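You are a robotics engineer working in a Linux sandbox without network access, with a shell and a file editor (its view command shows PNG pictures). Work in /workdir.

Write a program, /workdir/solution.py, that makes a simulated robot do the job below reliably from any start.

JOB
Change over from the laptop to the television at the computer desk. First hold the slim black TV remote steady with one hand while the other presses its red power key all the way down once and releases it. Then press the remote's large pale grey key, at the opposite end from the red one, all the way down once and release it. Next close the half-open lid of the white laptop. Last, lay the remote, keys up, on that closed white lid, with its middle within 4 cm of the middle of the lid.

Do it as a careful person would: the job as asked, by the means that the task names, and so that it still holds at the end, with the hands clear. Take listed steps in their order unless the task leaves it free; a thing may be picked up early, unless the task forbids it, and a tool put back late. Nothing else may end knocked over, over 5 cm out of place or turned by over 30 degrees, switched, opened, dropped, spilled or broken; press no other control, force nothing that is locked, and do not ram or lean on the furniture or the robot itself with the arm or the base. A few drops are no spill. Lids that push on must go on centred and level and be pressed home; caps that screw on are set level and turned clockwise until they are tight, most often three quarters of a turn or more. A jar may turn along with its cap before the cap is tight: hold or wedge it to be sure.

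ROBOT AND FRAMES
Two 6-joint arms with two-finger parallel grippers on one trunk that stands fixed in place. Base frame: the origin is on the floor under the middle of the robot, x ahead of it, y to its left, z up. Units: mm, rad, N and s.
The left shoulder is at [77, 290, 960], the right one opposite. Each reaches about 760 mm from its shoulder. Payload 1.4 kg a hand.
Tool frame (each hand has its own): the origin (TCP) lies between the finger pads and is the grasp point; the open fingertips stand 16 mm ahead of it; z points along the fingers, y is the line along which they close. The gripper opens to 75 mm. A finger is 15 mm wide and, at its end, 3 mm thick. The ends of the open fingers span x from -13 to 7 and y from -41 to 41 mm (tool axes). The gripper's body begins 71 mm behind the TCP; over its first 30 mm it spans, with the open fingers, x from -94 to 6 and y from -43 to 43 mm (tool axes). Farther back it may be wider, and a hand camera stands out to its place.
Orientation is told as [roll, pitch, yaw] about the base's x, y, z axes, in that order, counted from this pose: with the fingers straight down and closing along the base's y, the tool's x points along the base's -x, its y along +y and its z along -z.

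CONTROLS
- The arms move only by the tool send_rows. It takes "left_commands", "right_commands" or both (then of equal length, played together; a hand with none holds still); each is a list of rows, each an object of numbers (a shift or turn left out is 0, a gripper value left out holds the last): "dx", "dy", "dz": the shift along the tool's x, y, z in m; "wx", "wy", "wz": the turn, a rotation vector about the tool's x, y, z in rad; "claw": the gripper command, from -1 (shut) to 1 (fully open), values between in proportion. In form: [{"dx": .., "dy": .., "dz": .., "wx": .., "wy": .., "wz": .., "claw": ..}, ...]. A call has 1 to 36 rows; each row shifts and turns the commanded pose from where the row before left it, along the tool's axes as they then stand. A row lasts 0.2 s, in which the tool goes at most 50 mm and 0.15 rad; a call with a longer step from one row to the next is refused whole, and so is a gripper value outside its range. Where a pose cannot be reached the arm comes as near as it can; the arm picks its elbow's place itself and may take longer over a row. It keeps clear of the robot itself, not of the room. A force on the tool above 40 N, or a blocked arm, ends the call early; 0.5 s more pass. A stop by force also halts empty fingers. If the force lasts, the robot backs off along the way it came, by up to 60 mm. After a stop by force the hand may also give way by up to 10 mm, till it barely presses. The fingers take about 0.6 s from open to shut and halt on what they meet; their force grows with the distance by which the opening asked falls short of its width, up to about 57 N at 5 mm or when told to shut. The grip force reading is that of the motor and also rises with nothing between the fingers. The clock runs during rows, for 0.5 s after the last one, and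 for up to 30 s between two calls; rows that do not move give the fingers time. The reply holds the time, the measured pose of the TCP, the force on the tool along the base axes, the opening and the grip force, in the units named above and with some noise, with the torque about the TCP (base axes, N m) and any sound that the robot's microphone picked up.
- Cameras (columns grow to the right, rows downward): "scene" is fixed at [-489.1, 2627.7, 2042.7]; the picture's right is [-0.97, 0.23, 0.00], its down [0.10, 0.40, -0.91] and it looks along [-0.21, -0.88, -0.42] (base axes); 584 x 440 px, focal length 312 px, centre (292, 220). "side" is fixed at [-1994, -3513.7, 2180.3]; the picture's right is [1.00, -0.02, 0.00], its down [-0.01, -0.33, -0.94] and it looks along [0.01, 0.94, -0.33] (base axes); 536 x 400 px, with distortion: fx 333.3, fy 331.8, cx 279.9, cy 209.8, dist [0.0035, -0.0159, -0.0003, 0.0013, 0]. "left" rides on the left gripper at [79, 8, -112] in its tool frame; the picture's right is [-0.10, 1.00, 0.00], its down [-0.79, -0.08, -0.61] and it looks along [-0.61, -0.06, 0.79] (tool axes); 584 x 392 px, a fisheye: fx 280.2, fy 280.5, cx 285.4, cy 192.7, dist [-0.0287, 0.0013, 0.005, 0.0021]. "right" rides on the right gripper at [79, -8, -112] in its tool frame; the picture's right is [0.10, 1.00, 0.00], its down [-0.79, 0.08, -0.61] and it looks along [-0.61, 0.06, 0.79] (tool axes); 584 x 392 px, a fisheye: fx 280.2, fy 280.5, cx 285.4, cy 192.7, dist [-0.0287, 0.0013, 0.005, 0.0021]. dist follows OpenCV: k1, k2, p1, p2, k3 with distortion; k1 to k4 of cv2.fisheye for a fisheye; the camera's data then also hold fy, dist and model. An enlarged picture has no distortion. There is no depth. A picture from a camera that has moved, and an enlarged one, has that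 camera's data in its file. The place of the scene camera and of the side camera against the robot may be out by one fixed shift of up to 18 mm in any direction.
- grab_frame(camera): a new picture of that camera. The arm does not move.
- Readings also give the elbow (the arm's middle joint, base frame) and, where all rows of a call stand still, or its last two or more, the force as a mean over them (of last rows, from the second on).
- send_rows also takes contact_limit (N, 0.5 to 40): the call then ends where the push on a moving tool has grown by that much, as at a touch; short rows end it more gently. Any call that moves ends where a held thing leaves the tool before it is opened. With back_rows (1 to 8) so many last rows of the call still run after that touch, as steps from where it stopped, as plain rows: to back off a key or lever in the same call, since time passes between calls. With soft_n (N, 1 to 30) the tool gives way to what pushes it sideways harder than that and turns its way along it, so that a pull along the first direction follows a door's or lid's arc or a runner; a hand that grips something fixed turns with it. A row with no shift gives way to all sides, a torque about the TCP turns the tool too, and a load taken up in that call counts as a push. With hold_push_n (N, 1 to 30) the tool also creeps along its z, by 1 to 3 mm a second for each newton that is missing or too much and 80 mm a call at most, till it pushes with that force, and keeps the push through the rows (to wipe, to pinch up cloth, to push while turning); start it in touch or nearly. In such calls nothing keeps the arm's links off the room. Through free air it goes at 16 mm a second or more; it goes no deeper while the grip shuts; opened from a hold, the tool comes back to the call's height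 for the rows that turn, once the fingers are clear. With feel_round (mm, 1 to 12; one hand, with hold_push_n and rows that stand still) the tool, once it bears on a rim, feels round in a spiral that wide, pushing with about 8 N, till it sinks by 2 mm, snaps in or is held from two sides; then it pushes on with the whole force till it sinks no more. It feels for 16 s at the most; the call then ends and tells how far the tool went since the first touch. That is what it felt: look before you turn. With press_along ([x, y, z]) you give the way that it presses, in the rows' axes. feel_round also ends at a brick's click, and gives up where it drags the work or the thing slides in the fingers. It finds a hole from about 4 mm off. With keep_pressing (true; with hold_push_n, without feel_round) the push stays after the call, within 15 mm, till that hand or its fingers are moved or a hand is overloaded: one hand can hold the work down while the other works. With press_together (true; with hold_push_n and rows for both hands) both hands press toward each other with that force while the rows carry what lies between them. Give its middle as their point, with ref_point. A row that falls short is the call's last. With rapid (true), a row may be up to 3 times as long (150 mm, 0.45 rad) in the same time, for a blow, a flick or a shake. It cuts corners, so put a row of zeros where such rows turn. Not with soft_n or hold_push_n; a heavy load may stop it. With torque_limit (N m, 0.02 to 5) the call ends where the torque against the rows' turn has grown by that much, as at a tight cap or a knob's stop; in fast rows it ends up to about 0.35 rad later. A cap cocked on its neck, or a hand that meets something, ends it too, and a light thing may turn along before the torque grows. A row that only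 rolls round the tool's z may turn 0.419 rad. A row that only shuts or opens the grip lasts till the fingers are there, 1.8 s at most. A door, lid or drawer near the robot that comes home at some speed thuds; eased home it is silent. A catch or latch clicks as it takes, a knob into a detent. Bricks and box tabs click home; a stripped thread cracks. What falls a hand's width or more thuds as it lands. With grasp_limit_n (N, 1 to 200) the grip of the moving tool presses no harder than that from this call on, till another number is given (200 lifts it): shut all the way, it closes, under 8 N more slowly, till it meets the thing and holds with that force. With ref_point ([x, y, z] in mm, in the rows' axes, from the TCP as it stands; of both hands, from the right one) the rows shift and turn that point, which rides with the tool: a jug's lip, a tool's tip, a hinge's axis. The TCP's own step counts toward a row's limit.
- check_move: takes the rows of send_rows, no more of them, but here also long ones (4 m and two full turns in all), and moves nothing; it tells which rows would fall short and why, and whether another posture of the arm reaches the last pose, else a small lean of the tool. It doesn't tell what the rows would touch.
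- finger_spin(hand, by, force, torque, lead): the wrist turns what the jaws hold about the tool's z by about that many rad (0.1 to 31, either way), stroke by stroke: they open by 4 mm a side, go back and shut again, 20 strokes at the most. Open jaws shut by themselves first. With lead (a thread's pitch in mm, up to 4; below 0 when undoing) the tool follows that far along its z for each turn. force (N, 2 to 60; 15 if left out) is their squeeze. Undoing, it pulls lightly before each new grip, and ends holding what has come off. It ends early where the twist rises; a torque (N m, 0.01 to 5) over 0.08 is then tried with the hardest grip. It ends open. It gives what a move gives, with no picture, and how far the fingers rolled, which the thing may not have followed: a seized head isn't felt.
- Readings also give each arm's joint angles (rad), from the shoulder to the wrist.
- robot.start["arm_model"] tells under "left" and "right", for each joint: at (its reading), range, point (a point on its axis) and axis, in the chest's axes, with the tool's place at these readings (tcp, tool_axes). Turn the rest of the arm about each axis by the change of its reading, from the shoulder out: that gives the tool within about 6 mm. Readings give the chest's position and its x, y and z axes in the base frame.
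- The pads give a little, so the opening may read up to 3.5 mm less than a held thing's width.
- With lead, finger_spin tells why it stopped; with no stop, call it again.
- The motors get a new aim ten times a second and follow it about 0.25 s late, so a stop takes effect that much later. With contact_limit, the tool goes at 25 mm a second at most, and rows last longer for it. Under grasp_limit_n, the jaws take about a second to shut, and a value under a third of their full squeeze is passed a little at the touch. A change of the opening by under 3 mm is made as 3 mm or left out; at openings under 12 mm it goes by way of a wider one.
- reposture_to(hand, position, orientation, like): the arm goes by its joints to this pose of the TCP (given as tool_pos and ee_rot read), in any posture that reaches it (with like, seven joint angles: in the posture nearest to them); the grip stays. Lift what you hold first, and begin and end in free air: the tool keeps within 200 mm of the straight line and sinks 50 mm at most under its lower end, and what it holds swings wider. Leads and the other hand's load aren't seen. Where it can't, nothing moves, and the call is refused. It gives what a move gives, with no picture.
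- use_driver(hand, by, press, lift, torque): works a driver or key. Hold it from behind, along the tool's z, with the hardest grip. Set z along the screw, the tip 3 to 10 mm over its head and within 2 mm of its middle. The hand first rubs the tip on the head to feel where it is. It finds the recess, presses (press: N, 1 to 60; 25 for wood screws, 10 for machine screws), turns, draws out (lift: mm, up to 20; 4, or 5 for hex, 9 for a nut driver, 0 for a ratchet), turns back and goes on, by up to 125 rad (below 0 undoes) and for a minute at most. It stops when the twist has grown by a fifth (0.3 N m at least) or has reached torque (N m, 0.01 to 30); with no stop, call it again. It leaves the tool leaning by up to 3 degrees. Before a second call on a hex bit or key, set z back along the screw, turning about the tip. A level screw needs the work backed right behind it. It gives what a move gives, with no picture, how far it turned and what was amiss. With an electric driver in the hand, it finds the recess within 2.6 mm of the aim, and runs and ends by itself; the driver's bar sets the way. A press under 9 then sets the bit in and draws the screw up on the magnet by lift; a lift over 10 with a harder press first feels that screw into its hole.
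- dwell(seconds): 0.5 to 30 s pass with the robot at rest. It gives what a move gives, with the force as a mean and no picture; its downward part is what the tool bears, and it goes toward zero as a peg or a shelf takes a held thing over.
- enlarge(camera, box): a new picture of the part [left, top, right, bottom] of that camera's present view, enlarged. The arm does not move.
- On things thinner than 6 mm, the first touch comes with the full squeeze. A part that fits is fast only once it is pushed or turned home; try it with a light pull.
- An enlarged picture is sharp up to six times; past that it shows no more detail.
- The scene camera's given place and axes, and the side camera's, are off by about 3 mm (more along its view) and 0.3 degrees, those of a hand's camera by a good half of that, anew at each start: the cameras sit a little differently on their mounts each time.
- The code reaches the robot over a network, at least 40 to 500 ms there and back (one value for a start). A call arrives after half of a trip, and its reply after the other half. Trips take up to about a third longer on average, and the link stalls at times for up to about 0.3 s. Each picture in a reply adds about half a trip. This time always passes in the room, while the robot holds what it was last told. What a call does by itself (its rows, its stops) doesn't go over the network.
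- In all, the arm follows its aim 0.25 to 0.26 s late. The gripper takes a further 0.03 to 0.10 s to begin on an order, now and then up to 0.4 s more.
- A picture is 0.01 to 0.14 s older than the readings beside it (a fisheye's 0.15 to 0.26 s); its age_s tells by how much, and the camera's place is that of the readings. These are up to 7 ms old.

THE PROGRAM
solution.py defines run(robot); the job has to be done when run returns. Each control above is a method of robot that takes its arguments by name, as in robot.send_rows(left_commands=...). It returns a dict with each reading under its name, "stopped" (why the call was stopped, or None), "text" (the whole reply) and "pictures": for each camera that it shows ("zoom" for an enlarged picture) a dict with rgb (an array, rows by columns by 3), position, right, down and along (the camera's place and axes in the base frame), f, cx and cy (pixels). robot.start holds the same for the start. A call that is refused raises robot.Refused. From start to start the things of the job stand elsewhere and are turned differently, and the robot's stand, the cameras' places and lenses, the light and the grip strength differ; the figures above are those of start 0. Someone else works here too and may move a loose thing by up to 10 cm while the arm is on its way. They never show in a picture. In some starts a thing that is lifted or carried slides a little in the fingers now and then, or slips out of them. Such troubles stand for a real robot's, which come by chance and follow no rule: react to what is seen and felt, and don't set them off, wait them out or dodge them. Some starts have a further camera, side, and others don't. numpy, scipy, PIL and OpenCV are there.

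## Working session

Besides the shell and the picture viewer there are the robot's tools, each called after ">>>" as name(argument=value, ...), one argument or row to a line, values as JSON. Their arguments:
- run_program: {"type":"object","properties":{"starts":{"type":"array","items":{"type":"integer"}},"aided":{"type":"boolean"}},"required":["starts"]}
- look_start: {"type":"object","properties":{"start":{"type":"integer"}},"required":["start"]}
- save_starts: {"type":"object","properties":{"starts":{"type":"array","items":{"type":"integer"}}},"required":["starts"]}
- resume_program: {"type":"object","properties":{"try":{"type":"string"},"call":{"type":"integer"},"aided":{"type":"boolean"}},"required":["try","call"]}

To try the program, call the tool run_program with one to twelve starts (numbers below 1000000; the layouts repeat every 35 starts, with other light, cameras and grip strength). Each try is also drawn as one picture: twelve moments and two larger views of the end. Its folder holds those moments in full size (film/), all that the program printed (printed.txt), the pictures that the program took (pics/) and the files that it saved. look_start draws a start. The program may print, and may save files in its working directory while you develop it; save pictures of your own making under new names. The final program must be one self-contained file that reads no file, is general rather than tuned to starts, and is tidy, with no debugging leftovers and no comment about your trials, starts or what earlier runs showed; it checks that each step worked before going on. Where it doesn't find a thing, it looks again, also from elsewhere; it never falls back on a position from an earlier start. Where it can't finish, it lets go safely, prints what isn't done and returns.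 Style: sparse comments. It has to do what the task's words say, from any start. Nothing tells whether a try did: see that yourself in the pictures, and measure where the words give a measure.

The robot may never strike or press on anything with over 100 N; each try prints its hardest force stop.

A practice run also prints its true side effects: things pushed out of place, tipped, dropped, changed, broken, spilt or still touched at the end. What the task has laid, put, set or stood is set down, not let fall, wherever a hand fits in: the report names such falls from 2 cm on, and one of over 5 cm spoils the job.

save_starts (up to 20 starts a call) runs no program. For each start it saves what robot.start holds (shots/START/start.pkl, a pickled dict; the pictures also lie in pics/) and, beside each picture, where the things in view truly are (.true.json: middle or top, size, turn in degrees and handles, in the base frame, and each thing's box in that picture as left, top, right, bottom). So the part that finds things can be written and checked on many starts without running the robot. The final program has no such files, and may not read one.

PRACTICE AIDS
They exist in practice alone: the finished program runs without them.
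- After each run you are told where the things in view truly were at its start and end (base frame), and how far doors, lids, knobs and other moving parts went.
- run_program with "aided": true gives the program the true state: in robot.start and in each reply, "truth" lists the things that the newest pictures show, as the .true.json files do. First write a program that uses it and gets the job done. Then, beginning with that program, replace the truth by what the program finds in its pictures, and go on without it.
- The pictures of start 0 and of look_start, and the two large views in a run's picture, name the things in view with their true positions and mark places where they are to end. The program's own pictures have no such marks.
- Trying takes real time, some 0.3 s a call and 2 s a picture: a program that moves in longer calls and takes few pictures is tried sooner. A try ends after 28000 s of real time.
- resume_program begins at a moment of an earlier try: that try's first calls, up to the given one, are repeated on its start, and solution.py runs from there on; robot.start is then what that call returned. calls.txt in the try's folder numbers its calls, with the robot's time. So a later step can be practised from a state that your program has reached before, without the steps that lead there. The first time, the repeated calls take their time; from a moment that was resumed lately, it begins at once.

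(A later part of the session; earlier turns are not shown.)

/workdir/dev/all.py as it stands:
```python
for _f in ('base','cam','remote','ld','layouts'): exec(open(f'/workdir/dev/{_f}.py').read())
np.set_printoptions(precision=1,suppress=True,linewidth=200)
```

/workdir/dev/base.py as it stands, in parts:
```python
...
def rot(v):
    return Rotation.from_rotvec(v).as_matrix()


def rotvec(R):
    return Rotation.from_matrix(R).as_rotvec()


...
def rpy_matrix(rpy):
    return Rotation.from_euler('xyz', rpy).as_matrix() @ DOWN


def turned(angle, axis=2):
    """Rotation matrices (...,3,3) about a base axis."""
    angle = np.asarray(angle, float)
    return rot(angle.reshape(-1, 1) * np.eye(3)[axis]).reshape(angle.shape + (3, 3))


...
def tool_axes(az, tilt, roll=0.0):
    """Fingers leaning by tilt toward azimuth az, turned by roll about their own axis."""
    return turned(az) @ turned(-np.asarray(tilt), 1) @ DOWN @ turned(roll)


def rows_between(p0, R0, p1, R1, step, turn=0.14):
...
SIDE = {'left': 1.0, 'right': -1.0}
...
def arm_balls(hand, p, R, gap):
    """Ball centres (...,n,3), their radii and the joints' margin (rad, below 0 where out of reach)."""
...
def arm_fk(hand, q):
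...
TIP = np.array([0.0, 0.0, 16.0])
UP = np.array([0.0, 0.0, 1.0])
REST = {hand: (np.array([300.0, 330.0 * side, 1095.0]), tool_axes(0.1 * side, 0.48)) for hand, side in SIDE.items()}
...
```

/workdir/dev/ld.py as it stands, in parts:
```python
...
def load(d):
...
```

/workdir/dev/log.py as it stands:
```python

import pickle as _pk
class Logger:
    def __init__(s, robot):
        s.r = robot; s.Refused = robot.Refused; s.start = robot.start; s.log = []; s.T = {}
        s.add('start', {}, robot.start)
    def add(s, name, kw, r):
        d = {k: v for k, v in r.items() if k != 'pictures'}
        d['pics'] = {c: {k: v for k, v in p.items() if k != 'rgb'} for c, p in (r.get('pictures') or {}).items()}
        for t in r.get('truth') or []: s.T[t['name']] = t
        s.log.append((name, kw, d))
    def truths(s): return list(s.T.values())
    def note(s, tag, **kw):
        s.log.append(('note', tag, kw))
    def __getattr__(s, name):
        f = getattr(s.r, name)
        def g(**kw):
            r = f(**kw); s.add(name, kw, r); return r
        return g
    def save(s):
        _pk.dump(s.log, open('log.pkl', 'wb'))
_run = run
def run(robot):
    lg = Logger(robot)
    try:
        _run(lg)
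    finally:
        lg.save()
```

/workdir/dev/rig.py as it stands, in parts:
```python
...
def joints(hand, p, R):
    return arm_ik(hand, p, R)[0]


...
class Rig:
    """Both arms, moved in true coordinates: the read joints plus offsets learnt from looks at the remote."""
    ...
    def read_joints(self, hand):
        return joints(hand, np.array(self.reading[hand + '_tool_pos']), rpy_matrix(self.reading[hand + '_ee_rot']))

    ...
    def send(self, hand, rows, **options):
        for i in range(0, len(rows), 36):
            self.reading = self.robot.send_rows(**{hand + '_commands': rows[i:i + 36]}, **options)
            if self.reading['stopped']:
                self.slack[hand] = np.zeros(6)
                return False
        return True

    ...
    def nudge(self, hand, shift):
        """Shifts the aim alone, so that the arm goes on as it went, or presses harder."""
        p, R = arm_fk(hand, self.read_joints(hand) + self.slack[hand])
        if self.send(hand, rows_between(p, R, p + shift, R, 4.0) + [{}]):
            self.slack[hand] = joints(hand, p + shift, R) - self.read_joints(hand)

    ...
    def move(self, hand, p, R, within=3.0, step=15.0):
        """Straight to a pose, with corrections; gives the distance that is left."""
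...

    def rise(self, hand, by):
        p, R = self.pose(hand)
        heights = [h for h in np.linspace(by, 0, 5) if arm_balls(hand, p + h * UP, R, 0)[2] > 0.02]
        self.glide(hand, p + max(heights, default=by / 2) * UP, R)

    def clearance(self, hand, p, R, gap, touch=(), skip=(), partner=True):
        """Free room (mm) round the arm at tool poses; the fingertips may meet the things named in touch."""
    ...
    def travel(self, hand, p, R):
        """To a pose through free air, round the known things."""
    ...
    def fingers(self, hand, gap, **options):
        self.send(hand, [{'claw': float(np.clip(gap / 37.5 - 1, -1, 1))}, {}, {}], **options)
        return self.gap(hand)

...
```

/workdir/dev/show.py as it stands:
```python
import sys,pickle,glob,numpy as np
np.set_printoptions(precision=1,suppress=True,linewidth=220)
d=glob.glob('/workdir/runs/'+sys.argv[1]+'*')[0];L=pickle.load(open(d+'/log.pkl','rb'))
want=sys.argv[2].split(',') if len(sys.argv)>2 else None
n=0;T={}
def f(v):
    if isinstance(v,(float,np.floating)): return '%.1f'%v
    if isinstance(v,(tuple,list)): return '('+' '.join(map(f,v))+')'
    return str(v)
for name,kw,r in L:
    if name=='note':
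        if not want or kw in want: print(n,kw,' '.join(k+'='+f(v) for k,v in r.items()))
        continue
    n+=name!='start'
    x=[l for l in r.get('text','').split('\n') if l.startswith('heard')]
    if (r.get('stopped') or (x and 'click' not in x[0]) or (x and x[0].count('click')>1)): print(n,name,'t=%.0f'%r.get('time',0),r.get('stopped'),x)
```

>>> run_program(
  starts=[0,1,5,14,13,30],
  aided=true,
)

```text
start 0: the program crashed; ended at 15 s after 12 calls; force stops 0; side effects: none; picture: runs/013_start0/film.png
truly, at the start (base frame, mm): tv remote middle [459.0, -150.0, 751.0], turned 53.0 degrees; badge press middle [-4030.0, -210.0, 895.0], turned 90.0 degrees; tv remote power key middle [414.0, -116.0, 760.0], slid to -0.0 (shut 0.0, open 2.0); tv remote source key middle [503.0, -183.0, 760.0], slid to -0.0 (shut 0.0, open 2.0); white laptop lid middle [516.0, 92.0, 823.0], turned to 44.7 degrees (shut 0.0, open 110.0); white laptop middle [485.0, 94.0, 745.0], turned -84.0 degrees; earbud case middle [510.0, 390.0, 760.0], turned -70.0 degrees; cracker middle [564.0, 400.0, 765.0], turned -74.0 degrees
truly, at the end (base frame, mm): tv remote middle [459.0, -150.0, 751.0], turned 53.0 degrees; badge press middle [-4030.0, -210.0, 895.0], turned 90.0 degrees; tv remote power key middle [414.0, -116.0, 760.0], slid to -0.0 (shut 0.0, open 2.0); tv remote source key middle [503.0, -183.0, 760.0], slid to -0.0 (shut 0.0, open 2.0); white laptop lid middle [516.0, 92.0, 823.0], turned to 44.7 degrees (shut 0.0, open 110.0); white laptop middle [485.0, 94.0, 745.0], turned -84.0 degrees; earbud case middle [510.0, 390.0, 760.0], turned -70.0 degrees
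truly, parts that move: tv remote power key slides from 0 (shut) to 2 (open) mm: -0 at the start, -0 to -0 on the way, -0 at the end; tv remote source key slides from 0 (shut) to 2 (open) mm: -0 at the start, -0 to -0 on the way, -0 at the end; white laptop lid turns from 0 (shut) to 110 (open) degrees: 44.7 at the start, 44.7 to 44.7 on the way, 44.7 at the end
Traceback (most recent call last):
  File "solution.py", line 1016, in run
    _run(lg)
    ~~~~^^^^
  File "solution.py", line 955, in run
    step()
    ~~~~^^
  File "solution.py", line 984, in _survey
    self.mat = np.r_[c, MAT_TOP], turned(a); D = turned(a + np.radians(3))
                     ^
UnboundLocalError: cannot access local variable 'c' where it is not associated with a value

start 1: the program ran to its end; ended at 62 s after 36 calls; force stops 1, the hardest at 64 N; side effects: none; picture: runs/013_start1/film.png
truly, at the start (base frame, mm): tv remote middle [341.0, -153.0, 751.0], turned 80.0 degrees; tv remote power key middle [286.0, -143.0, 760.0], slid to -0.0 (shut 0.0, open 2.0); tv remote source key middle [395.0, -163.0, 760.0], slid to -0.0 (shut 0.0, open 2.0); white laptop lid middle [518.0, 124.0, 823.0], turned to 44.7 degrees (shut 0.0, open 110.0); white laptop middle [497.0, 101.0, 745.0], turned -33.0 degrees; black bottle cap middle [422.0, -269.0, 981.0], turned -45.0 degrees; clear sports bottle middle [422.0, -269.0, 856.0], turned -45.0 degrees; grey mouse pad middle [306.0, -218.0, 741.0], turned -47.0 degrees; computer mouse middle [269.0, -269.0, 760.0], turned -45.0 degrees; monitor power key middle [537.0, -301.0, 806.0], slid to -0.0 (shut 0.0, open 2.0); black charger middle [497.0, -298.0, 756.0], turned -35.0 degrees; small grey cup middle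 [492.0, -421.0, 765.0], turned -45.0 degrees; tied charging lead middle [591.0, -308.0, 751.0], turned 41.0 degrees; monitor middle [740.0, -120.0, 943.0], turned -133.0 degrees
truly, at the end (base frame, mm): tv remote middle [344.0, -134.0, 751.0], turned 77.0 degrees; tv remote power key middle [289.0, -122.0, 760.0], slid to -0.0 (shut 0.0, open 2.0); tv remote source key middle [397.0, -147.0, 760.0], slid to -0.0 (shut 0.0, open 2.0); white laptop lid middle [518.0, 124.0, 823.0], turned to 44.7 degrees (shut 0.0, open 110.0); white laptop middle [497.0, 101.0, 745.0], turned -33.0 degrees; black bottle cap middle [422.0, -268.0, 981.0], turned -45.0 degrees; clear sports bottle middle [422.0, -268.0, 856.0], turned -45.0 degrees; computer mouse middle [269.0, -268.0, 760.0], turned -45.0 degrees; grey mouse pad middle [306.0, -218.0, 741.0], turned -47.0 degrees; black charger middle [497.0, -298.0, 756.0], turned -35.0 degrees; small grey cup middle [492.0, -421.0, 765.0], turned -45.0 degrees; crumpled tissue middle [290.0, -597.0, 746.0], its own corners [[189.0, -529.0, 744.0], [252.0, -709.0, 740.0], [393.0, -662.0, 742.0], [328.0, -484.0, 750.0]], 97% lying open
truly, parts that move: tv remote power key slides from 0 (shut) to 2 (open) mm: -0 at the start, -0 to -0 on the way, -0 at the end; tv remote source key slides from 0 (shut) to 2 (open) mm: -0 at the start, -0 to -0 on the way, -0 at the end; white laptop lid turns from 0 (shut) to 110 (open) degrees: 44.7 at the start, 44.7 to 44.7 on the way, 44.7 at the end; monitor power key slides from 0 (shut) to 2 (open) mm: -0 at the start, -0 to -0 on the way, -0 at the end
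Not done: press the red key, press the grey key, close the lid, lay the remote on the lid (the right arm was stopped on its way).

start 5: the program crashed; ended at 18 s after 12 calls; force stops 0; side effects: none; picture: runs/013_start5/film.png
truly, at the start (base frame, mm): tv remote middle [607.0, -172.0, 751.0], turned 106.0 degrees; badge press middle [-3980.0, -210.0, 895.0], turned 90.0 degrees; white laptop lid middle [608.0, 219.0, 823.0], turned to 44.7 degrees (shut 0.0, open 110.0); white laptop middle [603.0, 189.0, 745.0], turned 0.0 degrees
truly, at the end (base frame, mm): tv remote middle [607.0, -172.0, 751.0], turned 106.0 degrees; badge press middle [-3980.0, -210.0, 895.0], turned 90.0 degrees; tv remote power key middle [553.0, -188.0, 760.0], slid to -0.0 (shut 0.0, open 2.0); tv remote source key middle [660.0, -157.0, 760.0], slid to -0.0 (shut 0.0, open 2.0); white laptop lid middle [608.0, 219.0, 823.0], turned to 44.7 degrees (shut 0.0, open 110.0); white laptop middle [603.0, 189.0, 745.0], turned 0.0 degrees
truly, parts that move: white laptop lid turns from 0 (shut) to 110 (open) degrees: 44.7 at the start, 44.7 to 44.7 on the way, 44.7 at the end; tv remote power key slides from 0 (shut) to 2 (open) mm: -0 at the start, -0 to -0 on the way, -0 at the end; tv remote source key slides from 0 (shut) to 2 (open) mm: -0 at the start, -0 to -0 on the way, -0 at the end
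Traceback (most recent call last):
  File "solution.py", line 1016, in run
    _run(lg)
    ~~~~^^^^
  File "solution.py", line 955, in run
    step()
    ~~~~^^
  File "solution.py", line 984, in _survey
    self.mat = np.r_[c, MAT_TOP], turned(a); D = turned(a + np.radians(3))
                     ^
UnboundLocalError: cannot access local variable 'c' where it is not associated with a value

start 14: the program crashed; ended at 212 s after 127 calls; force stops 0; side effects: none; picture: runs/013_start14/film.png
truly, at the start (base frame, mm): tv remote middle [381.0, -207.0, 751.0], turned 72.0 degrees; badge press middle [-2893.0, 3018.0, 895.0], turned 45.0 degrees; tv remote power key middle [328.0, -189.0, 760.0], slid to -0.0 (shut 0.0, open 2.0); tv remote source key middle [433.0, -224.0, 760.0], slid to -0.0 (shut 0.0, open 2.0); white laptop lid middle [573.0, 13.0, 823.0], turned to 44.7 degrees (shut 0.0, open 110.0); white laptop middle [593.0, 36.0, 745.0], turned 148.0 degrees; black bottle cap middle [492.0, -339.0, 981.0], turned -45.0 degrees; grey mouse pad middle [377.0, -289.0, 741.0], turned -47.0 degrees; computer mouse middle [340.0, -339.0, 760.0], turned -45.0 degrees; clear sports bottle middle [492.0, -339.0, 856.0], turned -45.0 degrees; black charger middle [567.0, -369.0, 756.0], turned -35.0 degrees
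truly, at the end (base frame, mm): tv remote middle [269.0, -189.0, 751.0], turned 78.0 degrees; badge press middle [-2893.0, 3018.0, 895.0], turned 45.0 degrees; tv remote power key middle [214.0, -178.0, 760.0], slid to -0.0 (shut 0.0, open 2.0); tv remote source key middle [323.0, -201.0, 760.0], slid to -0.0 (shut 0.0, open 2.0); white laptop lid middle [589.0, 39.0, 754.0], turned to -0.0 degrees (shut 0.0, open 110.0); white laptop middle [593.0, 36.0, 745.0], turned 148.0 degrees; computer mouse middle [339.0, -339.0, 760.0], turned -45.0 degrees; grey mouse pad middle [377.0, -289.0, 741.0], turned -47.0 degrees; black bottle cap middle [492.0, -339.0, 981.0], turned -45.0 degrees; clear sports bottle middle [492.0, -339.0, 856.0], turned -45.0 degrees; black charger middle [567.0, -369.0, 756.0], turned -35.0 degrees; monitor power key middle [608.0, -371.0, 806.0], slid to -0.0 (shut 0.0, open 2.0); crumpled tissue middle [361.0, -667.0, 746.0], its own corners [[260.0, -600.0, 744.0], [323.0, -780.0, 740.0], [464.0, -733.0, 742.0], [398.0, -554.0, 750.0]], 97% lying open
truly, parts that move: tv remote power key slides from 0 (shut) to 2 (open) mm: -0 at the start, -0 to 1.9 on the way, -0 at the end; tv remote source key slides from 0 (shut) to 2 (open) mm: -0 at the start, -0 to 2 on the way, -0 at the end; white laptop lid turns from 0 (shut) to 110 (open) degrees: 44.7 at the start, -0 to 44.7 on the way, -0 at the end; monitor power key slides from 0 (shut) to 2 (open) mm: -0 at the start, -0 to -0 on the way, -0 at the end
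Not done: lay the remote on the lid (the right arm was stopped on its way).
Traceback (most recent call last):
  File "solution.py", line 1016, in run
    _run(lg)
    ~~~~^^^^
  File "solution.py", line 960, in run
    job.park(hand)
    ~~~~~~~~^^^^^^
  File "solution.py", line 635, in park
    self.rig.travel(hand, *REST[hand])
    ~~~~~~~~~~~~~~~^^^^^^^^^^^^^^^^^^^
  File "solution.py", line 488, in travel
    raise Unfinished('the %s arm was stopped on its way' % hand)
<run_path>.Unfinished: the left arm was stopped on its way

start 13: the program ran to its end; ended at 225 s after 137 calls; force stops 0; side effects: none; picture: runs/013_start13/film.png
truly, at the start (base frame, mm): tv remote middle [497.0, -179.0, 751.0], turned 16.0 degrees; badge press middle [-4080.0, -210.0, 895.0], turned 90.0 degrees; white laptop lid middle [502.0, 96.0, 823.0], turned to 44.7 degrees (shut 0.0, open 110.0); white laptop middle [531.0, 87.0, 745.0], turned 81.0 degrees; grey mouse pad middle [571.0, -238.0, 741.0], turned -3.0 degrees; black bottle cap middle [688.0, -192.0, 981.0], turned 0.0 degrees; computer mouse middle [580.0, -300.0, 760.0], turned 0.0 degrees; clear sports bottle middle [688.0, -192.0, 856.0], turned 0.0 degrees
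truly, at the end (base frame, mm): tv remote middle [522.0, 97.0, 765.0], turned 106.0 degrees; badge press middle [-4080.0, -210.0, 895.0], turned 90.0 degrees; tv remote power key middle [468.0, 81.0, 775.0], slid to -0.0 (shut 0.0, open 2.0); tv remote source key middle [574.0, 113.0, 775.0], slid to -0.0 (shut 0.0, open 2.0); white laptop lid middle [531.0, 92.0, 754.0], turned to -0.0 degrees (shut 0.0, open 110.0); white laptop middle [531.0, 87.0, 745.0], turned 81.0 degrees; earbud case middle [460.0, 390.0, 760.0], turned -70.0 degrees; cracker middle [514.0, 400.0, 765.0], turned -74.0 degrees; cracker middle [514.0, 400.0, 757.0], turned -76.0 degrees; black bottle cap middle [688.0, -192.0, 981.0], turned 0.0 degrees; cracker middle [514.0, 400.0, 748.0], turned -78.0 degrees; cracker tray middle [513.0, 405.0, 752.0], turned -78.0 degrees; computer mouse middle [580.0, -300.0, 760.0], turned 0.0 degrees; cracker middle [489.0, 517.0, 754.0], turned -78.0 degrees; grey mouse pad middle [571.0, -238.0, 741.0], turned -2.0 degrees
truly, parts that move: white laptop lid turns from 0 (shut) to 110 (open) degrees: 44.7 at the start, -0 to 44.7 on the way, -0 at the end; tv remote power key slides from 0 (shut) to 2 (open) mm: -0 at the start, -0 to 2 on the way, -0 at the end; tv remote source key slides from 0 (shut) to 2 (open) mm: -0 at the start, -0 to 2 on the way, -0 at the end; monitor power key slides from 0 (shut) to 2 (open) mm: -0 at the start, -0 to -0 on the way, -0 at the end

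start 30: the program crashed; ended at 15 s after 12 calls; force stops 0; side effects: none; picture: runs/013_start30/film.png
truly, at the start (base frame, mm): tv remote middle [540.0, -102.0, 751.0], turned 92.0 degrees; badge press middle [-4030.0, -160.0, 895.0], turned 90.0 degrees; white laptop lid middle [520.0, 160.0, 823.0], turned to 44.7 degrees (shut 0.0, open 110.0); white laptop middle [550.0, 157.0, 745.0], turned 93.0 degrees; earbud case middle [510.0, 440.0, 760.0], turned -70.0 degrees
truly, at the end (base frame, mm): tv remote middle [540.0, -102.0, 751.0], turned 92.0 degrees; badge press middle [-4030.0, -160.0, 895.0], turned 90.0 degrees; tv remote power key middle [484.0, -104.0, 760.0], slid to -0.0 (shut 0.0, open 2.0); tv remote source key middle [595.0, -100.0, 760.0], slid to -0.0 (shut 0.0, open 2.0); white laptop lid middle [520.0, 160.0, 823.0], turned to 44.7 degrees (shut 0.0, open 110.0); white laptop middle [550.0, 157.0, 745.0], turned 93.0 degrees; black bottle cap middle [738.0, -142.0, 981.0], turned 0.0 degrees
truly, parts that move: white laptop lid turns from 0 (shut) to 110 (open) degrees: 44.7 at the start, 44.7 to 44.7 on the way, 44.7 at the end; tv remote power key slides from 0 (shut) to 2 (open) mm: -0 at the start, -0 to -0 on the way, -0 at the end; tv remote source key slides from 0 (shut) to 2 (open) mm: -0 at the start, -0 to -0 on the way, -0 at the end
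Traceback (most recent call last):
  File "solution.py", line 1016, in run
    _run(lg)
    ~~~~^^^^
  File "solution.py", line 955, in run
    step()
    ~~~~^^
  File "solution.py", line 984, in _survey
    self.mat = np.r_[c, MAT_TOP], turned(a); D = turned(a + np.radians(3))
                     ^
UnboundLocalError: cannot access local variable 'c' where it is not associated with a value
```

```bash
cd /workdir; cat > dev/calls.py <<'E'
import sys
exec(open('/workdir/dev/all.py').read())
L=load(glob.glob('/workdir/runs/'+sys.argv[1]+'*')[0]);a,b=int(sys.argv[2]),int(sys.argv[3]);n=0
for name,kw,r in L:
    if name=='note':
        if a<=n<=b and kw!='follow': print('    note',kw,r)
        if a<=n<=b and kw=='follow' and len(sys.argv)>4: print('    want',np.degrees(r['want']),'err',np.degrees(r['q1']-r['want']))
        continue
    n+=name!='start'
    if a<=n<=b:
        if name=='send_rows':
            h='left' if 'left_commands' in kw else 'right'
            print(n,h,len(kw[h+'_commands']),'t%.0f'%r['time'],np.array(r[h+'_tool_pos']),np.degrees(joints(h,np.array(r[h+'_tool_pos']),rpy_matrix(r[h+'_ee_rot']))).round(),'F',np.array(r[h+'_force']).round(),r[h+'_finger_gap'],r['stopped'] or '',[l for l in r['text'].split('\n') if not l.startswith(('left','right','chest','time','head'))] or '')
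        else: print(n,name,kw.get('camera'),[os.path.basename(p['file']) for p in r['pics'].values()])
E
echo 'joints=lambda h,p,R:arm_ik(h,p,R)[0]' >> dev/all.py
python3 dev/calls.py 013_start1/ 20 36 2>&1 || true; ls runs | tail -8; sed -i "s#glob.glob('/workdir/runs/'+sys.argv\[1\]+'\*')\[0\]#'/workdir/runs/'+sys.argv[1]#" dev/calls.py dev/show.py; python3 dev/calls.py 013_start1 12 36; python3 dev/calls.py 013_start14 118 127 v
```

```text
Traceback (most recent call last):
  File "/workdir/dev/calls.py", line 3, in <module>
    L=load(glob.glob('/workdir/runs/'+sys.argv[1]+'*')[0]);a,b=int(sys.argv[2]),int(sys.argv[3]);n=0
  File "<string>", line 4, in load
FileNotFoundError: [Errno 2] No such file or directory: '/workdir/runs/013_start1/film/log.pkl'
011_start19
012_start19
013_start0
013_start1
013_start13
013_start14
013_start30
013_start5
12 enlarge right ['013_zoom.png']
    note plan {'score': np.float64(15.964775042529752), 'plan': (True, array([293.6, -65.4, 760. ]), np.float64(-0.3441826961712926), np.int64(11), np.False_)}
13 left 13 t17 [ 303.3  325.4 1100.4] [  8. -17.  93.  75.  -4.   3.] F [ 2. -2.  3.] 0.0  
14 right 29 t24 [ 333.6 -149.5  826.8] [ 36.   6. 139.  10. -23.  42.] F [-0. -1.  2.] 0.0  
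15 right 3 t25 [ 333.3 -149.7  826.2] [ 36.   6. 139.  10. -23.  42.] F [-1. -2.  2.] 60.1  
16 enlarge right ['019_zoom.png']
17 right 5 t28 [ 327.3 -146.3  789.5] [ 37.  13. 142.   0. -23.  43.] F [ 1. -1.  2.] 60.1  
18 enlarge right ['021_zoom.png']
19 right 4 t30 [ 326.9 -148.5  761.4] [ 37.  19. 144.  -9. -23.  43.] F [-1.  1.  3.] 60.1  
20 right 3 t31 [ 327.2 -148.3  761.6] [ 37.  19. 144.  -9. -23.  43.] F [-1.  1.  4.] 39.2  
21 enlarge right ['025_zoom.png']
22 right 2 t33 [ 324.7 -151.1  776.9] [ 37.  15. 144.  -3. -23.  42.] F [ 1.  3. -3.] 39.2  
23 enlarge right ['027_zoom.png']
24 right 4 t34 [ 311.9 -122.9  776.2] [ 43.  18. 139.   4. -27.  55.] F [-0. -1. -1.] 39.2  
25 enlarge right ['029_zoom.png']
26 right 4 t36 [ 311.8 -122.8  776.1] [ 43.  18. 139.   4. -27.  56.] F [-1. -3.  0.] 39.2  
27 enlarge right ['032_zoom.png']
28 right 11 t39 [ 311.9 -122.4  769.7] [ 43.  19. 139.   3. -27.  56.] F [-2. -4.  1.] 39.2  
29 right 20 t44 [ 319.6 -130.5  763.7] [ 43.  21. 140.  -0. -30.  54.] F [ 1. -4.  5.] 39.2  
30 enlarge right ['036_zoom.png']
31 right 3 t46 [ 317.6 -122.9  760.7] [ 43.  22. 140.  -1. -29.  55.] F [ 1. -1.  2.] 60.5  
32 right 8 t47 [ 317.1 -121.9  760.1] [ 43.  21. 141.  -2. -28.  55.] F [ 2.  2. -2.] 60.5  
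33 enlarge right ['039_zoom.png']
34 right 36 t50 [ 319.  -122.5  760.4] [ 39.  21. 140.  -3. -19.  41.] F [-1.  1.  5.] 60.5 stopped in row 3 (right hand): the force on the tool passed its limit at 64 N (the readings are from after the stop); the commanded pose is now the measured one ['stops so far: 1, the hardest at 64 N', 'stopped in row 3 (right hand): the force on the tool passed its limit at 64 N (the readings are from after the stop); the commanded pose is now the measured one']
35 right 36 t58 [ 316.1 -262.2 1227.8] [  5. -37.  97.  49.  -1.  22.] F [1. 2. 2.] 60.5  ['stops so far: 1, the hardest at 64 N']
36 right 11 t61 [ 287.6 -323.2 1097.8] [ -5. -21.  96.  74.  -1.   3.] F [-2. -0. -3.] 60.5  ['stops so far: 1, the hardest at 64 N']
118 enlarge left ['144_zoom.png']
119 left 6 t200 [ 285.1 -195.   826. ] [-70.  54.  62.  42.  25. -50.] F [1. 1. 3.] 60.5  
    want [-70.7  57.9  62.6  39.1  26.7 -51.1] err [ 0.9 -3.5 -0.7  2.9 -1.6  1.4]
120 enlarge left ['146_zoom.png']
121 left 7 t201 [ 286.9 -195.6  826.8] [-69.  54.  62.  42.  25. -49.] F [-0.  0.  1.] 60.5  
    want [-70.7  60.6  64.1  34.9  26.7 -51.2] err [ 1.3 -6.2 -2.2  6.9 -2.2  2.1]
122 left 3 t203 [ 286.9 -195.6  826.7] [-69.  55.  62.  42.  25. -49.] F [ 0. -0.  1.] 60.5  
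123 left 8 t205 [ 289.7 -195.7  968.7] [-69.  54.  31.  71.  24. -49.] F [-0. -0.  0.] 60.5  
    want [-69.5  52.2  50.   56.   24.6 -49.2] err [  0.3   1.7 -19.1  14.6  -0.1   0.3]
124 enlarge right ['150_zoom.png']
125 right 28 t210 [ 155.6 -317.3  925.2] [-24. -36. 141.  71.  15. -30.] F [ 0.  2. -0.] 0.0  
    want [ -9.2 -46.7 127.9  84.1  19.6 -50.9] err [-14.7  10.6  13.4 -13.   -4.3  21.3]
126 left 36 t211 [ 296.7 -189.3  985.6] [-68.  57.  21.  77.  24. -48.] F [-2.  6. -2.] 60.5  
127 left 5 t212 [ 273.1 -151.5  968.4] [-69.  37.  59.  60.  25. -50.] F [ 3. -7.  2.] 60.5  
    want [  7.9 -16.8  92.6  75.   -3.    5.4] err [-77.2  54.3 -33.2 -14.8  27.9 -55.4]
```

```bash
cd /workdir; cat > t.py <<'E'
exec(open('dev/all.py').read())
for d,ns in (('013_start1',(26,)),('013_start14',(119,125,127))):
    L=[x for x in load('runs/'+d) if x[0]!='note']
    for n in ns: print(n,L[n][2]['text']);print([k for k in L[n][2] if not k.startswith(('left','right'))])
E
python3 t.py; python3 dev/calls.py 013_start14 108 118 v;python3 dev/calls.py 013_start1 22 32 v | grep want; ls runs/013_start14/film | head -20
```

```text
26 time: 35.7
left_tool_pos: [302.9, 325.7, 1099.9]
left_ee_rot: [-0.047, -0.511, 0.096]
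left_force: [2.7, -0.5, 2.0]
left_torque: [0.0, 0.04, 0.06]
left_finger_gap: 0.0
left_finger_force: 38.2
left_joint angles: [-0.147, -0.297, 0.0, 1.62, 1.309, 1.497, -0.045]
left_elbow: [2.9, 292.1, 1211.9]
right_tool_pos: [311.8, -122.8, 776.1]
right_ee_rot: [0.026, -0.571, -0.302]
right_force: [-1.2, -3.0, 0.5]
right_torque: [0.03, -0.01, 0.07]
right_finger_gap: 39.2
right_finger_force: 50.7
right_joint angles: [0.757, 0.305, 0.0, 2.433, 0.073, 2.047, 0.969]
right_elbow: [132.0, -232.1, 1211.9]
right hand out of reach, approached as far as the arm can: row 1 (row 1: the arm would meet the robot's body; short by 17.0 mm and 0.052 rad)
right joints allow a turn about the tool's z of: [1.047, 0.0]
chest position: [0.0, -0.1, 960.0]
chest axes: [[1.0, 0.0, 0.0], [0.0, 1.0, 0.0], [0.0, 0.0, 1.0]]
head pan, tilt: [-0.052, 0.929]
['stopped', 'text', 'time', 'chest position', 'chest axes', 'head pan, tilt', 'truth', 'pics']
119 time: 199.8
left_tool_pos: [285.1, -195.0, 826.0]
left_ee_rot: [-0.03, -0.569, -0.257]
left_force: [1.4, 1.3, 2.8]
left_torque: [-0.02, 0.07, -0.01]
left_finger_gap: 60.5
left_finger_force: 0.2
left_joint angles: [1.218, 0.951, 0.0, 1.079, 0.737, 2.009, 0.867]
left_elbow: [140.9, 80.1, 1113.0]
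left hand out of reach, approached as far as the arm can: row 2 (row 2: the arm would meet the robot's body; short by 4.0 mm and 0.0 rad)
right_tool_pos: [301.1, -332.2, 1098.1]
right_ee_rot: [0.012, -0.487, -0.171]
right_force: [-0.1, -0.4, -1.2]
right_torque: [0.01, 0.02, 0.0]
right_finger_gap: 0.0
right_finger_force: 36.8
right_joint angles: [-0.136, -0.283, 0.0, 1.609, 1.328, 1.576, 0.031]
right_elbow: [7.0, -292.9, 1214.1]
left joints allow a turn about the tool's z of: [1.745, -1.047]
chest position: [-0.1, -0.1, 960.1]
chest axes: [[1.0, 0.0, 0.0], [0.0, 1.0, 0.0], [0.0, 0.0, 1.0]]
['stopped', 'text', 'time', 'chest position', 'chest axes', 'truth', 'pics']
125 time: 209.9
left_tool_pos: [289.7, -195.8, 968.4]
left_ee_rot: [-0.078, -0.592, -0.236]
left_force: [-2.2, 4.4, -0.9]
left_torque: [-0.03, -0.07, 0.01]
left_finger_gap: 60.5
left_finger_force: 0.0
left_joint angles: [1.208, 0.942, 0.0, 0.534, 1.236, 1.998, 0.853]
left_elbow: [142.9, 82.0, 1114.9]
right_tool_pos: [155.6, -317.3, 925.2]
right_ee_rot: [0.201, -0.189, 0.089]
right_force: [0.4, 2.3, -0.1]
right_torque: [-0.09, 0.0, -0.06]
right_finger_gap: 0.0
right_finger_force: 35.8
right_joint angles: [-0.415, -0.63, 0.0, 2.464, 1.241, 1.306, -0.513]
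right_elbow: [-64.0, -245.0, 1172.8]
right hand out of reach, approached as far as the arm can: row 19 (row 19: the arm would meet the robot's body; short by 8.0 mm and 0.017 rad)
right joints allow a turn about the tool's z of: [0.0, -0.524]
chest position: [-0.1, -0.1, 960.1]
chest axes: [[1.0, 0.0, 0.0], [0.0, 1.0, 0.0], [0.0, 0.0, 1.0]]
['stopped', 'text', 'time', 'chest position', 'chest axes', 'truth', 'pics']
127 time: 212.3
left_tool_pos: [273.1, -151.5, 968.4]
left_ee_rot: [-0.058, -0.578, -0.229]
left_force: [2.7, -7.0, 1.9]
left_torque: [0.05, 0.05, -0.04]
left_finger_gap: 60.5
left_finger_force: 0.1
left_joint angles: [1.21, 0.654, 0.0, 1.037, 1.054, 2.005, 0.874]
left_elbow: [124.0, 131.1, 1169.1]
right_tool_pos: [155.5, -317.4, 925.1]
right_ee_rot: [0.201, -0.189, 0.087]
right_force: [0.6, 0.9, 0.2]
right_torque: [-0.03, 0.01, -0.03]
right_finger_gap: 0.0
right_finger_force: 35.3
right_joint angles: [-0.417, -0.63, 0.0, 2.464, 1.241, 1.306, -0.515]
right_elbow: [-64.0, -245.0, 1172.8]
left joints allow a turn about the tool's z of: [2.967, -1.047]
chest position: [-0.1, -0.1, 960.1]
chest axes: [[1.0, 0.0, 0.0], [0.0, 1.0, 0.0], [0.0, 0.0, 1.0]]
['stopped', 'text', 'time', 'chest position', 'chest axes', 'truth', 'pics']
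108 enlarge right ['132_zoom.png']
109 enlarge right ['133_zoom.png']
110 right 22 t178 [ 300.8 -331.8 1097.4] [ -8. -16.  92.  76.  -0.   2.] F [-3.  1. -3.] 0.0  
    want [ -6.2 -16.9  92.8  76.2  -1.3   3.1] err [-1.5  0.7 -0.4 -0.1  1.  -1.4]
111 left 13 t181 [ 245.3 -123.9  957.9] [-66.  39.  57.  68.  -6.  18.] F [-0. -0. -2.] 60.5  
    want [-65.9  37.8  57.9  66.1  -6.2  16.9] err [ 0.1  0.8 -0.6  1.6 -0.3  0.8]
112 grab_frame left ['137_left.png']
113 enlarge left ['138_zoom.png']
114 left 34 t189 [ 307.2  330.4 1104.5] [  8. -15.  90.  76.  -2.   6.] F [2. 1. 2.] 60.5  
    want [  8.  -16.8  92.6  75.1  -3.1   5.5] err [-0.3  1.5 -2.3  1.   0.7  0. ]
    note lay {'hand': 'left', 'worth': np.float64(40.509213962989456), 'short': 0, 'turn': np.float64(0.0), 'grip': array([16.1,  0. ,  1.7])}
115 left 36 t197 [ 286.  -196.5  835.9] [-70.  54.  60.  44.  25. -50.] F [ 2. -1. -0.] 60.5  
116 left 1 t197 [ 285.9 -196.5  835.7] [-70.  54.  60.  44.  25. -50.] F [-1.  4.  1.] 60.5  
    want [-69.9  54.9  59.7  44.2  25.3 -50.3] err [ 0.2 -0.6  0.2 -0.  -0.4  0.6]
117 left 3 t198 [ 286.  -196.5  835.6] [-70.  54.  60.  44.  25. -50.] F [-1.  4.  1.] 60.5  
118 enlarge left ['144_zoom.png']
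    want [ 36.7  15.  143.9  -4.1 -23.2  42.5] err [-0.1  0.1  0.1  0.6 -0.  -0.1]
    want [ 47.6  19.8 134.8  10.4 -30.3  64.6] err [-4.2 -2.3  4.6 -6.4  2.9 -9.2]
    want [ 56.2  27.  122.4  27.5 -33.1  86.3] err [-12.9  -9.3  16.9 -23.3   5.8 -30.7]
    want [ 56.2  28.3 122.8  25.8 -33.1  86.3] err [-12.8  -9.2  16.6 -23.    5.7 -30.5]
    want [ 56.2  30.4 123.2  23.3 -33.1  86.3] err [-13.3  -9.3  16.6 -23.4   2.9 -31.9]
    want [ 43.4   8.1 134.7  17.7 -28.7  55.2] err [ -0.1  13.3   5.8 -20.2   0.6  -0. ]
00_0s.png
01_20s.png
02_31s.png
03_56s.png
04_67s.png
05_90s.png
06_101s.png
07_121s.png
08_137s.png
09_163s.png
10_181s.png
11_212s.png
```

```bash
cd /workdir; cat > t.py <<'E'
exec(open('dev/all.py').read())
np.set_printoptions(precision=2)
L=load('runs/013_start13');n=0
print([i for i,x in enumerate([x for x in L if x[0]!='note']) if 'out of reach' in x[2].get('text','')])
D={}
for name,kw,r in L:
    if name=='note' and kw=='follow':
        d=np.degrees(r['q1']-r['q0']);s=np.degrees(r['aim']-r['q1'])
        for j in range(6):
            if abs(d[j])>.5 and np.sign(r['lead'][j])==np.sign(d[j]): D.setdefault((r['hand'],j,int(np.sign(d[j]))),[]).append(s[j])
for k in sorted(D): print(k,len(D[k]),np.percentile(D[k],[10,50,90]))
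E
python3 t.py; python3 dev/show.py 013_start13 down,down+,up,lidleg; python3 dev/show.py 013_start14 down,down+,up
cat > dev/e6.py <<'E'

import pickle
def run(robot):
    g=np.random.default_rng(1);out=[];rig=Rig(robot)
    for hand in SIDE:
        rig.fingers(hand,0);rig.travel(hand,*REST[hand])
    for k in range(40):
        hand=('left','right')[k%2];s=SIDE[hand]
        q0=rig.read_joints(hand)
        q1=np.radians([-s*g.uniform(0,90),g.uniform(-45,70),g.uniform(40,150),g.uniform(-20,80),g.uniform(-30,30),g.uniform(-90,90)])
        Q=np.linspace(q0,q1,37);P,A=arm_fk(hand,Q);rows=[]
        for i in range(36): rows+=rows_between(P[i],A[i],P[i+1],A[i+1],1e3,10)
        r=robot.check_move(**{hand+'_commands':rows})
        if k<6: print(r['text'][:900],list(r))
E
cd dev; cat base.py cam.py remote.py laptop.py rig.py e6.py log.py > ../solution.py
```

```text
[]
('left', 0, -1) 4 [-0.2  -0.18 -0.11]
('left', 0, 1) 5 [0.45 0.56 0.68]
('left', 1, -1) 6 [-1.09 -0.63 -0.13]
('left', 1, 1) 13 [0.18 0.47 1.03]
('left', 2, -1) 9 [-0.04  0.6   1.9 ]
('left', 2, 1) 8 [0.1  1.17 1.99]
('left', 3, -1) 16 [-1.69 -0.93 -0.36]
('left', 3, 1) 5 [-1.02 -0.62  0.58]
('left', 4, -1) 4 [-0.54 -0.28 -0.12]
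('left', 4, 1) 4 [0.04 0.12 0.2 ]
('left', 5, -1) 4 [-0.59 -0.37 -0.19]
('left', 5, 1) 6 [0.07 0.32 0.67]
('right', 0, -1) 7 [-1.78 -0.2  -0.05]
('right', 0, 1) 7 [-0.84 -0.62 -0.04]
('right', 1, -1) 11 [-1.56 -1.14 -0.63]
('right', 1, 1) 17 [0.01 0.48 1.01]
('right', 2, -1) 13 [-3.55 -0.86  0.07]
('right', 2, 1) 14 [-0.81 -0.1   0.69]
('right', 3, -1) 21 [-0.62 -0.16  0.17]
('right', 3, 1) 13 [-0.7  -0.21  0.77]
('right', 4, -1) 6 [-0.4  -0.15  0.32]
('right', 4, 1) 7 [-0.56 -0.37  1.37]
('right', 5, -1) 13 [-0.42 -0.26  0.51]
('right', 5, 1) 4 [0.18 0.62 1.1 ]
53 down at=[ 1.6 -1.1  9.1] clicks=0
54 down at=[ 0.7 -1.7  5.9] clicks=0
55 down at=[ 1.  -1.4  4.9] clicks=0
56 down at=[ 1.5 -1.4  4.3] clicks=0
57 down at=[ 0.8 -1.2  2.3] clicks=0
58 down at=[ 1.3 -1.6 -0. ] clicks=0
59 down at=[ 1.2 -1.7 -1.9] clicks=0
60 down at=[ 1.3 -1.5 -2.8] clicks=0
61 down at=[ 1.4 -1.3 -3.3] clicks=0
62 down at=[ 1.6 -1.8 -5.7] clicks=1
63 down+ at=[ 3.1 -1.5 -6.1] clicks=1
64 up clicks=0
78 down at=[-1.  -7.6  2. ] clicks=0
79 down at=[-0.9 -7.9  0.6] clicks=0
80 down at=[-1.2 -7.9 -0.2] clicks=0
81 down at=[-1.5 -7.8 -1. ] clicks=1
82 down+ at=[-1.3 -7.7 -2.4] clicks=0
83 up clicks=0
90 lidleg lag=[-3.1 -1.4  8.8] f=(-7.6 2.3 0.3)
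91 lidleg lag=[ 1.  -3.3  8.6] f=(2.4 -0.6 2.2)
92 lidleg lag=[ 4.4 -4.4 12.3] f=(-4.6 -0.4 2.1)
93 lidleg lag=[ 5.1 -4.2 11. ] f=(-1.8 -0.3 1.9)
94 lidleg lag=[ 5.  -4.8  9.6] f=(-6.2 1.5 2.5)
95 lidleg lag=[ 5.3 -4.2 10.1] f=(-4.1 0.9 2.2)
96 lidleg lag=[ 5.7 -3.8 11.6] f=(-2.0 -0.8 2.4)
97 lidleg lag=[ 6.  -4.  14.9] f=(-0.5 0.3 4.5)
46 down at=[-2.6  0.2  7.3] clicks=0
47 down at=[-2.7  0.1  4.8] clicks=0
48 down at=[-3.   1.   2.6] clicks=0
49 down at=[-2.9  0.9  0.6] clicks=0
50 down at=[-2.6  0.5 -0.2] clicks=0
51 down at=[-2.6  0.4 -1.2] clicks=0
52 down at=[-2.4  0.2 -1.7] clicks=1
53 send_rows t=67 None ['heard: click, click, click, click']
53 down+ at=[ 2.4 -4.7 -5.6] clicks=4
54 up clicks=0
68 down at=[-0.4 -0.1  9.2] clicks=0
69 down at=[-0.3  0.1  7.4] clicks=0
70 down at=[-0.7 -0.4  5.6] clicks=0
71 down at=[-0.2 -0.5  3.6] clicks=0
72 down at=[-1.3 -1.2  0.6] clicks=0
73 down at=[-1.3 -0.8 -1.4] clicks=0
74 down at=[-0.9 -0.7 -2.9] clicks=0
75 down at=[-0.9 -0.4 -4.3] clicks=0
76 down at=[-0.9 -0.3 -4.8] clicks=0
77 down at=[-0.6 -0.6 -6. ] clicks=1
78 down+ at=[-0.4 -1.  -7. ] clicks=0
79 up clicks=0
```

>>> run_program(
  starts=[5],
  aided=true,
)

```text
start 5: the program ran to its end; ended at 29 s after 44 calls; force stops 0; side effects: none; picture: runs/014_start5/film.png
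truly, at the start (base frame, mm): tv remote middle [607.0, -172.0, 751.0], turned 106.0 degrees; badge press middle [-3980.0, -210.0, 895.0], turned 90.0 degrees; white laptop lid middle [608.0, 219.0, 823.0], turned to 44.7 degrees (shut 0.0, open 110.0); white laptop middle [603.0, 189.0, 745.0], turned 0.0 degrees
truly, at the end (base frame, mm): tv remote middle [607.0, -172.0, 751.0], turned 106.0 degrees; badge press middle [-3980.0, -210.0, 895.0], turned 90.0 degrees; white laptop lid middle [608.0, 219.0, 823.0], turned to 44.7 degrees (shut 0.0, open 110.0); white laptop middle [603.0, 189.0, 745.0], turned 0.0 degrees; earbud case middle [560.0, 390.0, 760.0], turned -70.0 degrees
truly, parts that move: white laptop lid turns from 0 (shut) to 110 (open) degrees: 44.7 at the start, 44.7 to 44.7 on the way, 44.7 at the end
every row is in reach ['stopped', 'text', 'every row is in reach', 'truth', 'pictures']
every row is in reach ['stopped', 'text', 'every row is in reach', 'truth', 'pictures']
every row is in reach ['stopped', 'text', 'every row is in reach', 'truth', 'pictures']
every row is in reach ['stopped', 'text', 'every row is in reach', 'truth', 'pictures']
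left hand would fall short: row 32, 33, 34, 35, 36 (row 32: the arm would meet the robot's body; short by 10.0 mm and 0.035 rad; no clear posture reaches the last pose from here) ['stopped', 'text', 'left hand would fall short', 'truth', 'pictures']
every row is in reach ['stopped', 'text', 'every row is in reach', 'truth', 'pictures']
```

```bash
cd /workdir; cat > t.py <<'E'
exec(open('dev/all.py').read())
np.set_printoptions(precision=2)
def jac(h,q):
    p,R=arm_fk(h,q);P,A=arm_fk(h,q+1e-5*np.eye(6));return np.c_[(P-p)/1e-5/1000,rotvec(A@R.T)/1e-5]  # rows: joints
for d in ('011_start19','012_start19','013_start13'):
    L=[x for x in load('runs/'+d) if x[0]!='note'];s=L[0][2]
    for h in SIDE:
        rel=[np.zeros(3),np.eye(3)];X=[]
        for n,kw,r in L[1:]:
            if n=='send_rows':
                for w in kw.get(h+'_commands') or []:
                    rel=[rel[0]+rel[1]@np.array([w.get(k,0) for k in('dx','dy','dz')])*1000,rel[1]@rot([w.get(k,0) for k in('wx','wy','wz')])]
                if h+'_commands' in kw:
                    q=joints(h,np.array(r[h+'_tool_pos']),rpy_matrix(r[h+'_ee_rot']))
                    X.append((rel[0],rel[1],q,jac(h,q)@np.r_[r.get(h+'_mean force',r[h+'_force']),r[h+'_torque']]))
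        if len(X)<15: continue
        rp,rR,Q,TAU=map(np.array,zip(*X));p0,R0=np.array(s[h+'_tool_pos']),rpy_matrix(s[h+'_ee_rot'])
        def slack(v):
            R=R0@rot(v[3:6]/100);return joints(h,p0+v[:3]+rp@R.T,R@rR)-Q
        f=least_squares(lambda v:((slack(v)*v[6:]+TAU)/[.3,.3,.3,.1,.1,.05]).ravel(),np.r_[np.zeros(6),80,80,80,20,20,20],loss='soft_l1')
        print(d,h,len(X),'T',f.x[:6],'K',f.x[6:],'res',(slack(f.x)*f.x[6:]+TAU).std(0),'tau',TAU.std(0))
        print('   start rot',s[h+'_ee_rot'],'slack sd deg',np.degrees(slack(f.x)).std(0),'mean',np.degrees(slack(f.x)).mean(0))
E
python3 t.py
```

```text
011_start19 right 32 T [ 0.27  0.16  1.23  0.35 -0.13 -0.15] K [51.58 87.59 87.02  1.14  9.37  1.46] res [0.2  0.53 0.65 0.3  0.12 0.05] tau [0.31 2.6  1.25 0.31 0.17 0.05]
   start rot [-0.014, 0.002, -0.004] slack sd deg [0.26 1.73 0.69 1.61 0.76 0.33] mean [ 0.22  1.19  0.57 -1.25 -0.52  0.01]
012_start19 left 52 T [-1.49 -0.8   0.4   0.9   1.72 -0.37] K [12.25 26.49  4.55 12.36  0.46  6.68] res [0.22 0.85 1.16 0.89 0.11 0.11] tau [0.24 0.99 1.17 0.91 0.11 0.13]
   start rot [0.002, -0.005, -0.005] slack sd deg [0.36 1.   1.42 0.96 0.38 0.45] mean [-0.02  0.29  0.22  0.29 -0.9  -0.26]
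012_start19 right 36 T [ 0.28 -0.04 -0.28  0.15 -0.16 -0.39] K [12.83 18.05 48.08 29.04  3.53  7.72] res [0.18 0.43 0.73 0.5  0.13 0.07] tau [0.19 0.53 0.78 0.59 0.13 0.08]
   start rot [-0.014, 0.002, -0.004] slack sd deg [0.23 0.8  0.32 0.73 0.39 0.36] mean [ 0.08  0.26 -0.06 -0.45  0.02  0.  ]
013_start13 left 39 T [-0.1   0.39  1.73  0.62  0.18 -0.09] K [19.75 42.15 18.18 59.94 -7.09 10.19] res [0.42 0.85 1.28 1.12 0.19 0.18] tau [0.44 0.93 1.32 1.11 0.19 0.21]
   start rot [-0.004, 0.0, -0.003] slack sd deg [0.39 0.62 0.75 0.54 0.27 0.42] mean [ 0.14  0.38  0.1  -0.17 -0.44  0.09]
013_start13 right 60 T [ 4.16 -1.13 -8.67  9.51 -1.84  2.93] K [-1.53 11.01 74.92 29.49 -0.11 -0.66] res [0.39 0.81 1.16 0.79 0.17 0.12] tau [0.4  0.89 1.19 0.86 0.17 0.12]
   start rot [0.009, 0.0, 0.002] slack sd deg [2.07 2.02 0.44 0.76 1.07 1.83] mean [-1.08  0.84 -0.18 -0.39 -5.31 -0.01]
```

```bash
cd /workdir; python3 - <<'E'
import pickle
for i in range(35):
    s=pickle.load(open(f'/workdir/shots/{i}/start.pkl','rb'))
    if 'head pan, tilt' in s: print(i,s['head pan, tilt'],[round(x) for x in s['pictures']['scene']['position']],end=' | ')
E
cat > dev/e6.py <<'E'

import pickle,re
def run(robot):
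    g=np.random.default_rng(int(robot.start['left_tool_pos'][1]));out=[];rig=Rig(robot)
    for hand in SIDE:
        rig.fingers(hand,0);rig.travel(hand,*REST[hand])
    for k in range(700):
        hand=('left','right')[k%2];s=SIDE[hand]
        q0=rig.read_joints(hand)
        while True:
            p=np.array([g.uniform(130,400),s*g.uniform(-330,420),g.uniform(755,1100) if g.uniform()<.5 else g.uniform(755,830)])
            R=tool_axes(math.atan2(p[1]-300*s,p[0]-60)+g.uniform(-1.3,1.3),g.uniform(-.35,.8),g.uniform(-2,2)*(g.uniform()<.5))
            if arm_balls(hand,p,R,0)[2]>.05 and rig.clearance(hand,p,R,0,skip=('trunk','neck','desk'))>15: break
        q1=joints(hand,p,R);mid=joints(hand,np.array([380.,s*60,980.]),tool_axes(-s*.6,.2))
        Q=np.r_[np.linspace(q0,mid,7)[:-1],np.linspace(mid,q1,31)] if p[1]*s<150 else np.linspace(q0,q1,37)
        P,A=arm_fk(hand,Q);rows=[]
        for i in range(36): rows+=rows_between(P[i],A[i],P[i+1],A[i+1],1e3,10)
        try: r=robot.r.check_move(**{hand+'_commands':rows})
        except robot.Refused as e: continue
        out.append((hand,Q,r['text']))
    pickle.dump(out,open('chk.pkl','wb'))
    # stiffness
    h='right';c=[t for t in robot.truths() if t['name']=='grey mouse pad'][0];c=np.array(c['centre'])+turned(np.radians(c['yaw']))@[-150,-70,1]
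    R=tool_axes(0.9,0.55,0.5);rig.travel(h,c+60*UP-R@TIP,R);rig.move(h,c-R@TIP,R)
    rig.nudge(h,R[:,2]*10-UP*12);D=[]
    for j in (3,4,5,0,1,2):
        for d in ((1,1,-1,-1,-1,-1,1,1)):
            a=rig.read_joints(h)+rig.slack[h];b=a.copy();b[j]+=d*(0.012 if j<3 else 0.03)
            rig.send(h,rows_between(*arm_fk(h,a),*arm_fk(h,b),20)+[{}]*4);rig.slack[h]=b-rig.read_joints(h)
            r=rig.reading;D.append((rig.read_joints(h),rig.slack[h],r.get(h+'_mean force',r[h+'_force']),r[h+'_torque']))
    pickle.dump(D,open('stiff.pkl','wb'));rig.rise(h,80)
E
cd dev; cat base.py cam.py remote.py laptop.py rig.py e6.py log.py > ../solution.py; sed -i 's/^    def rise(self, hand, by):/    def rise(self, hand, by):/' rig.py
```

```text
1 [-0.052, 0.929] [39, -4, 1484] | 
```

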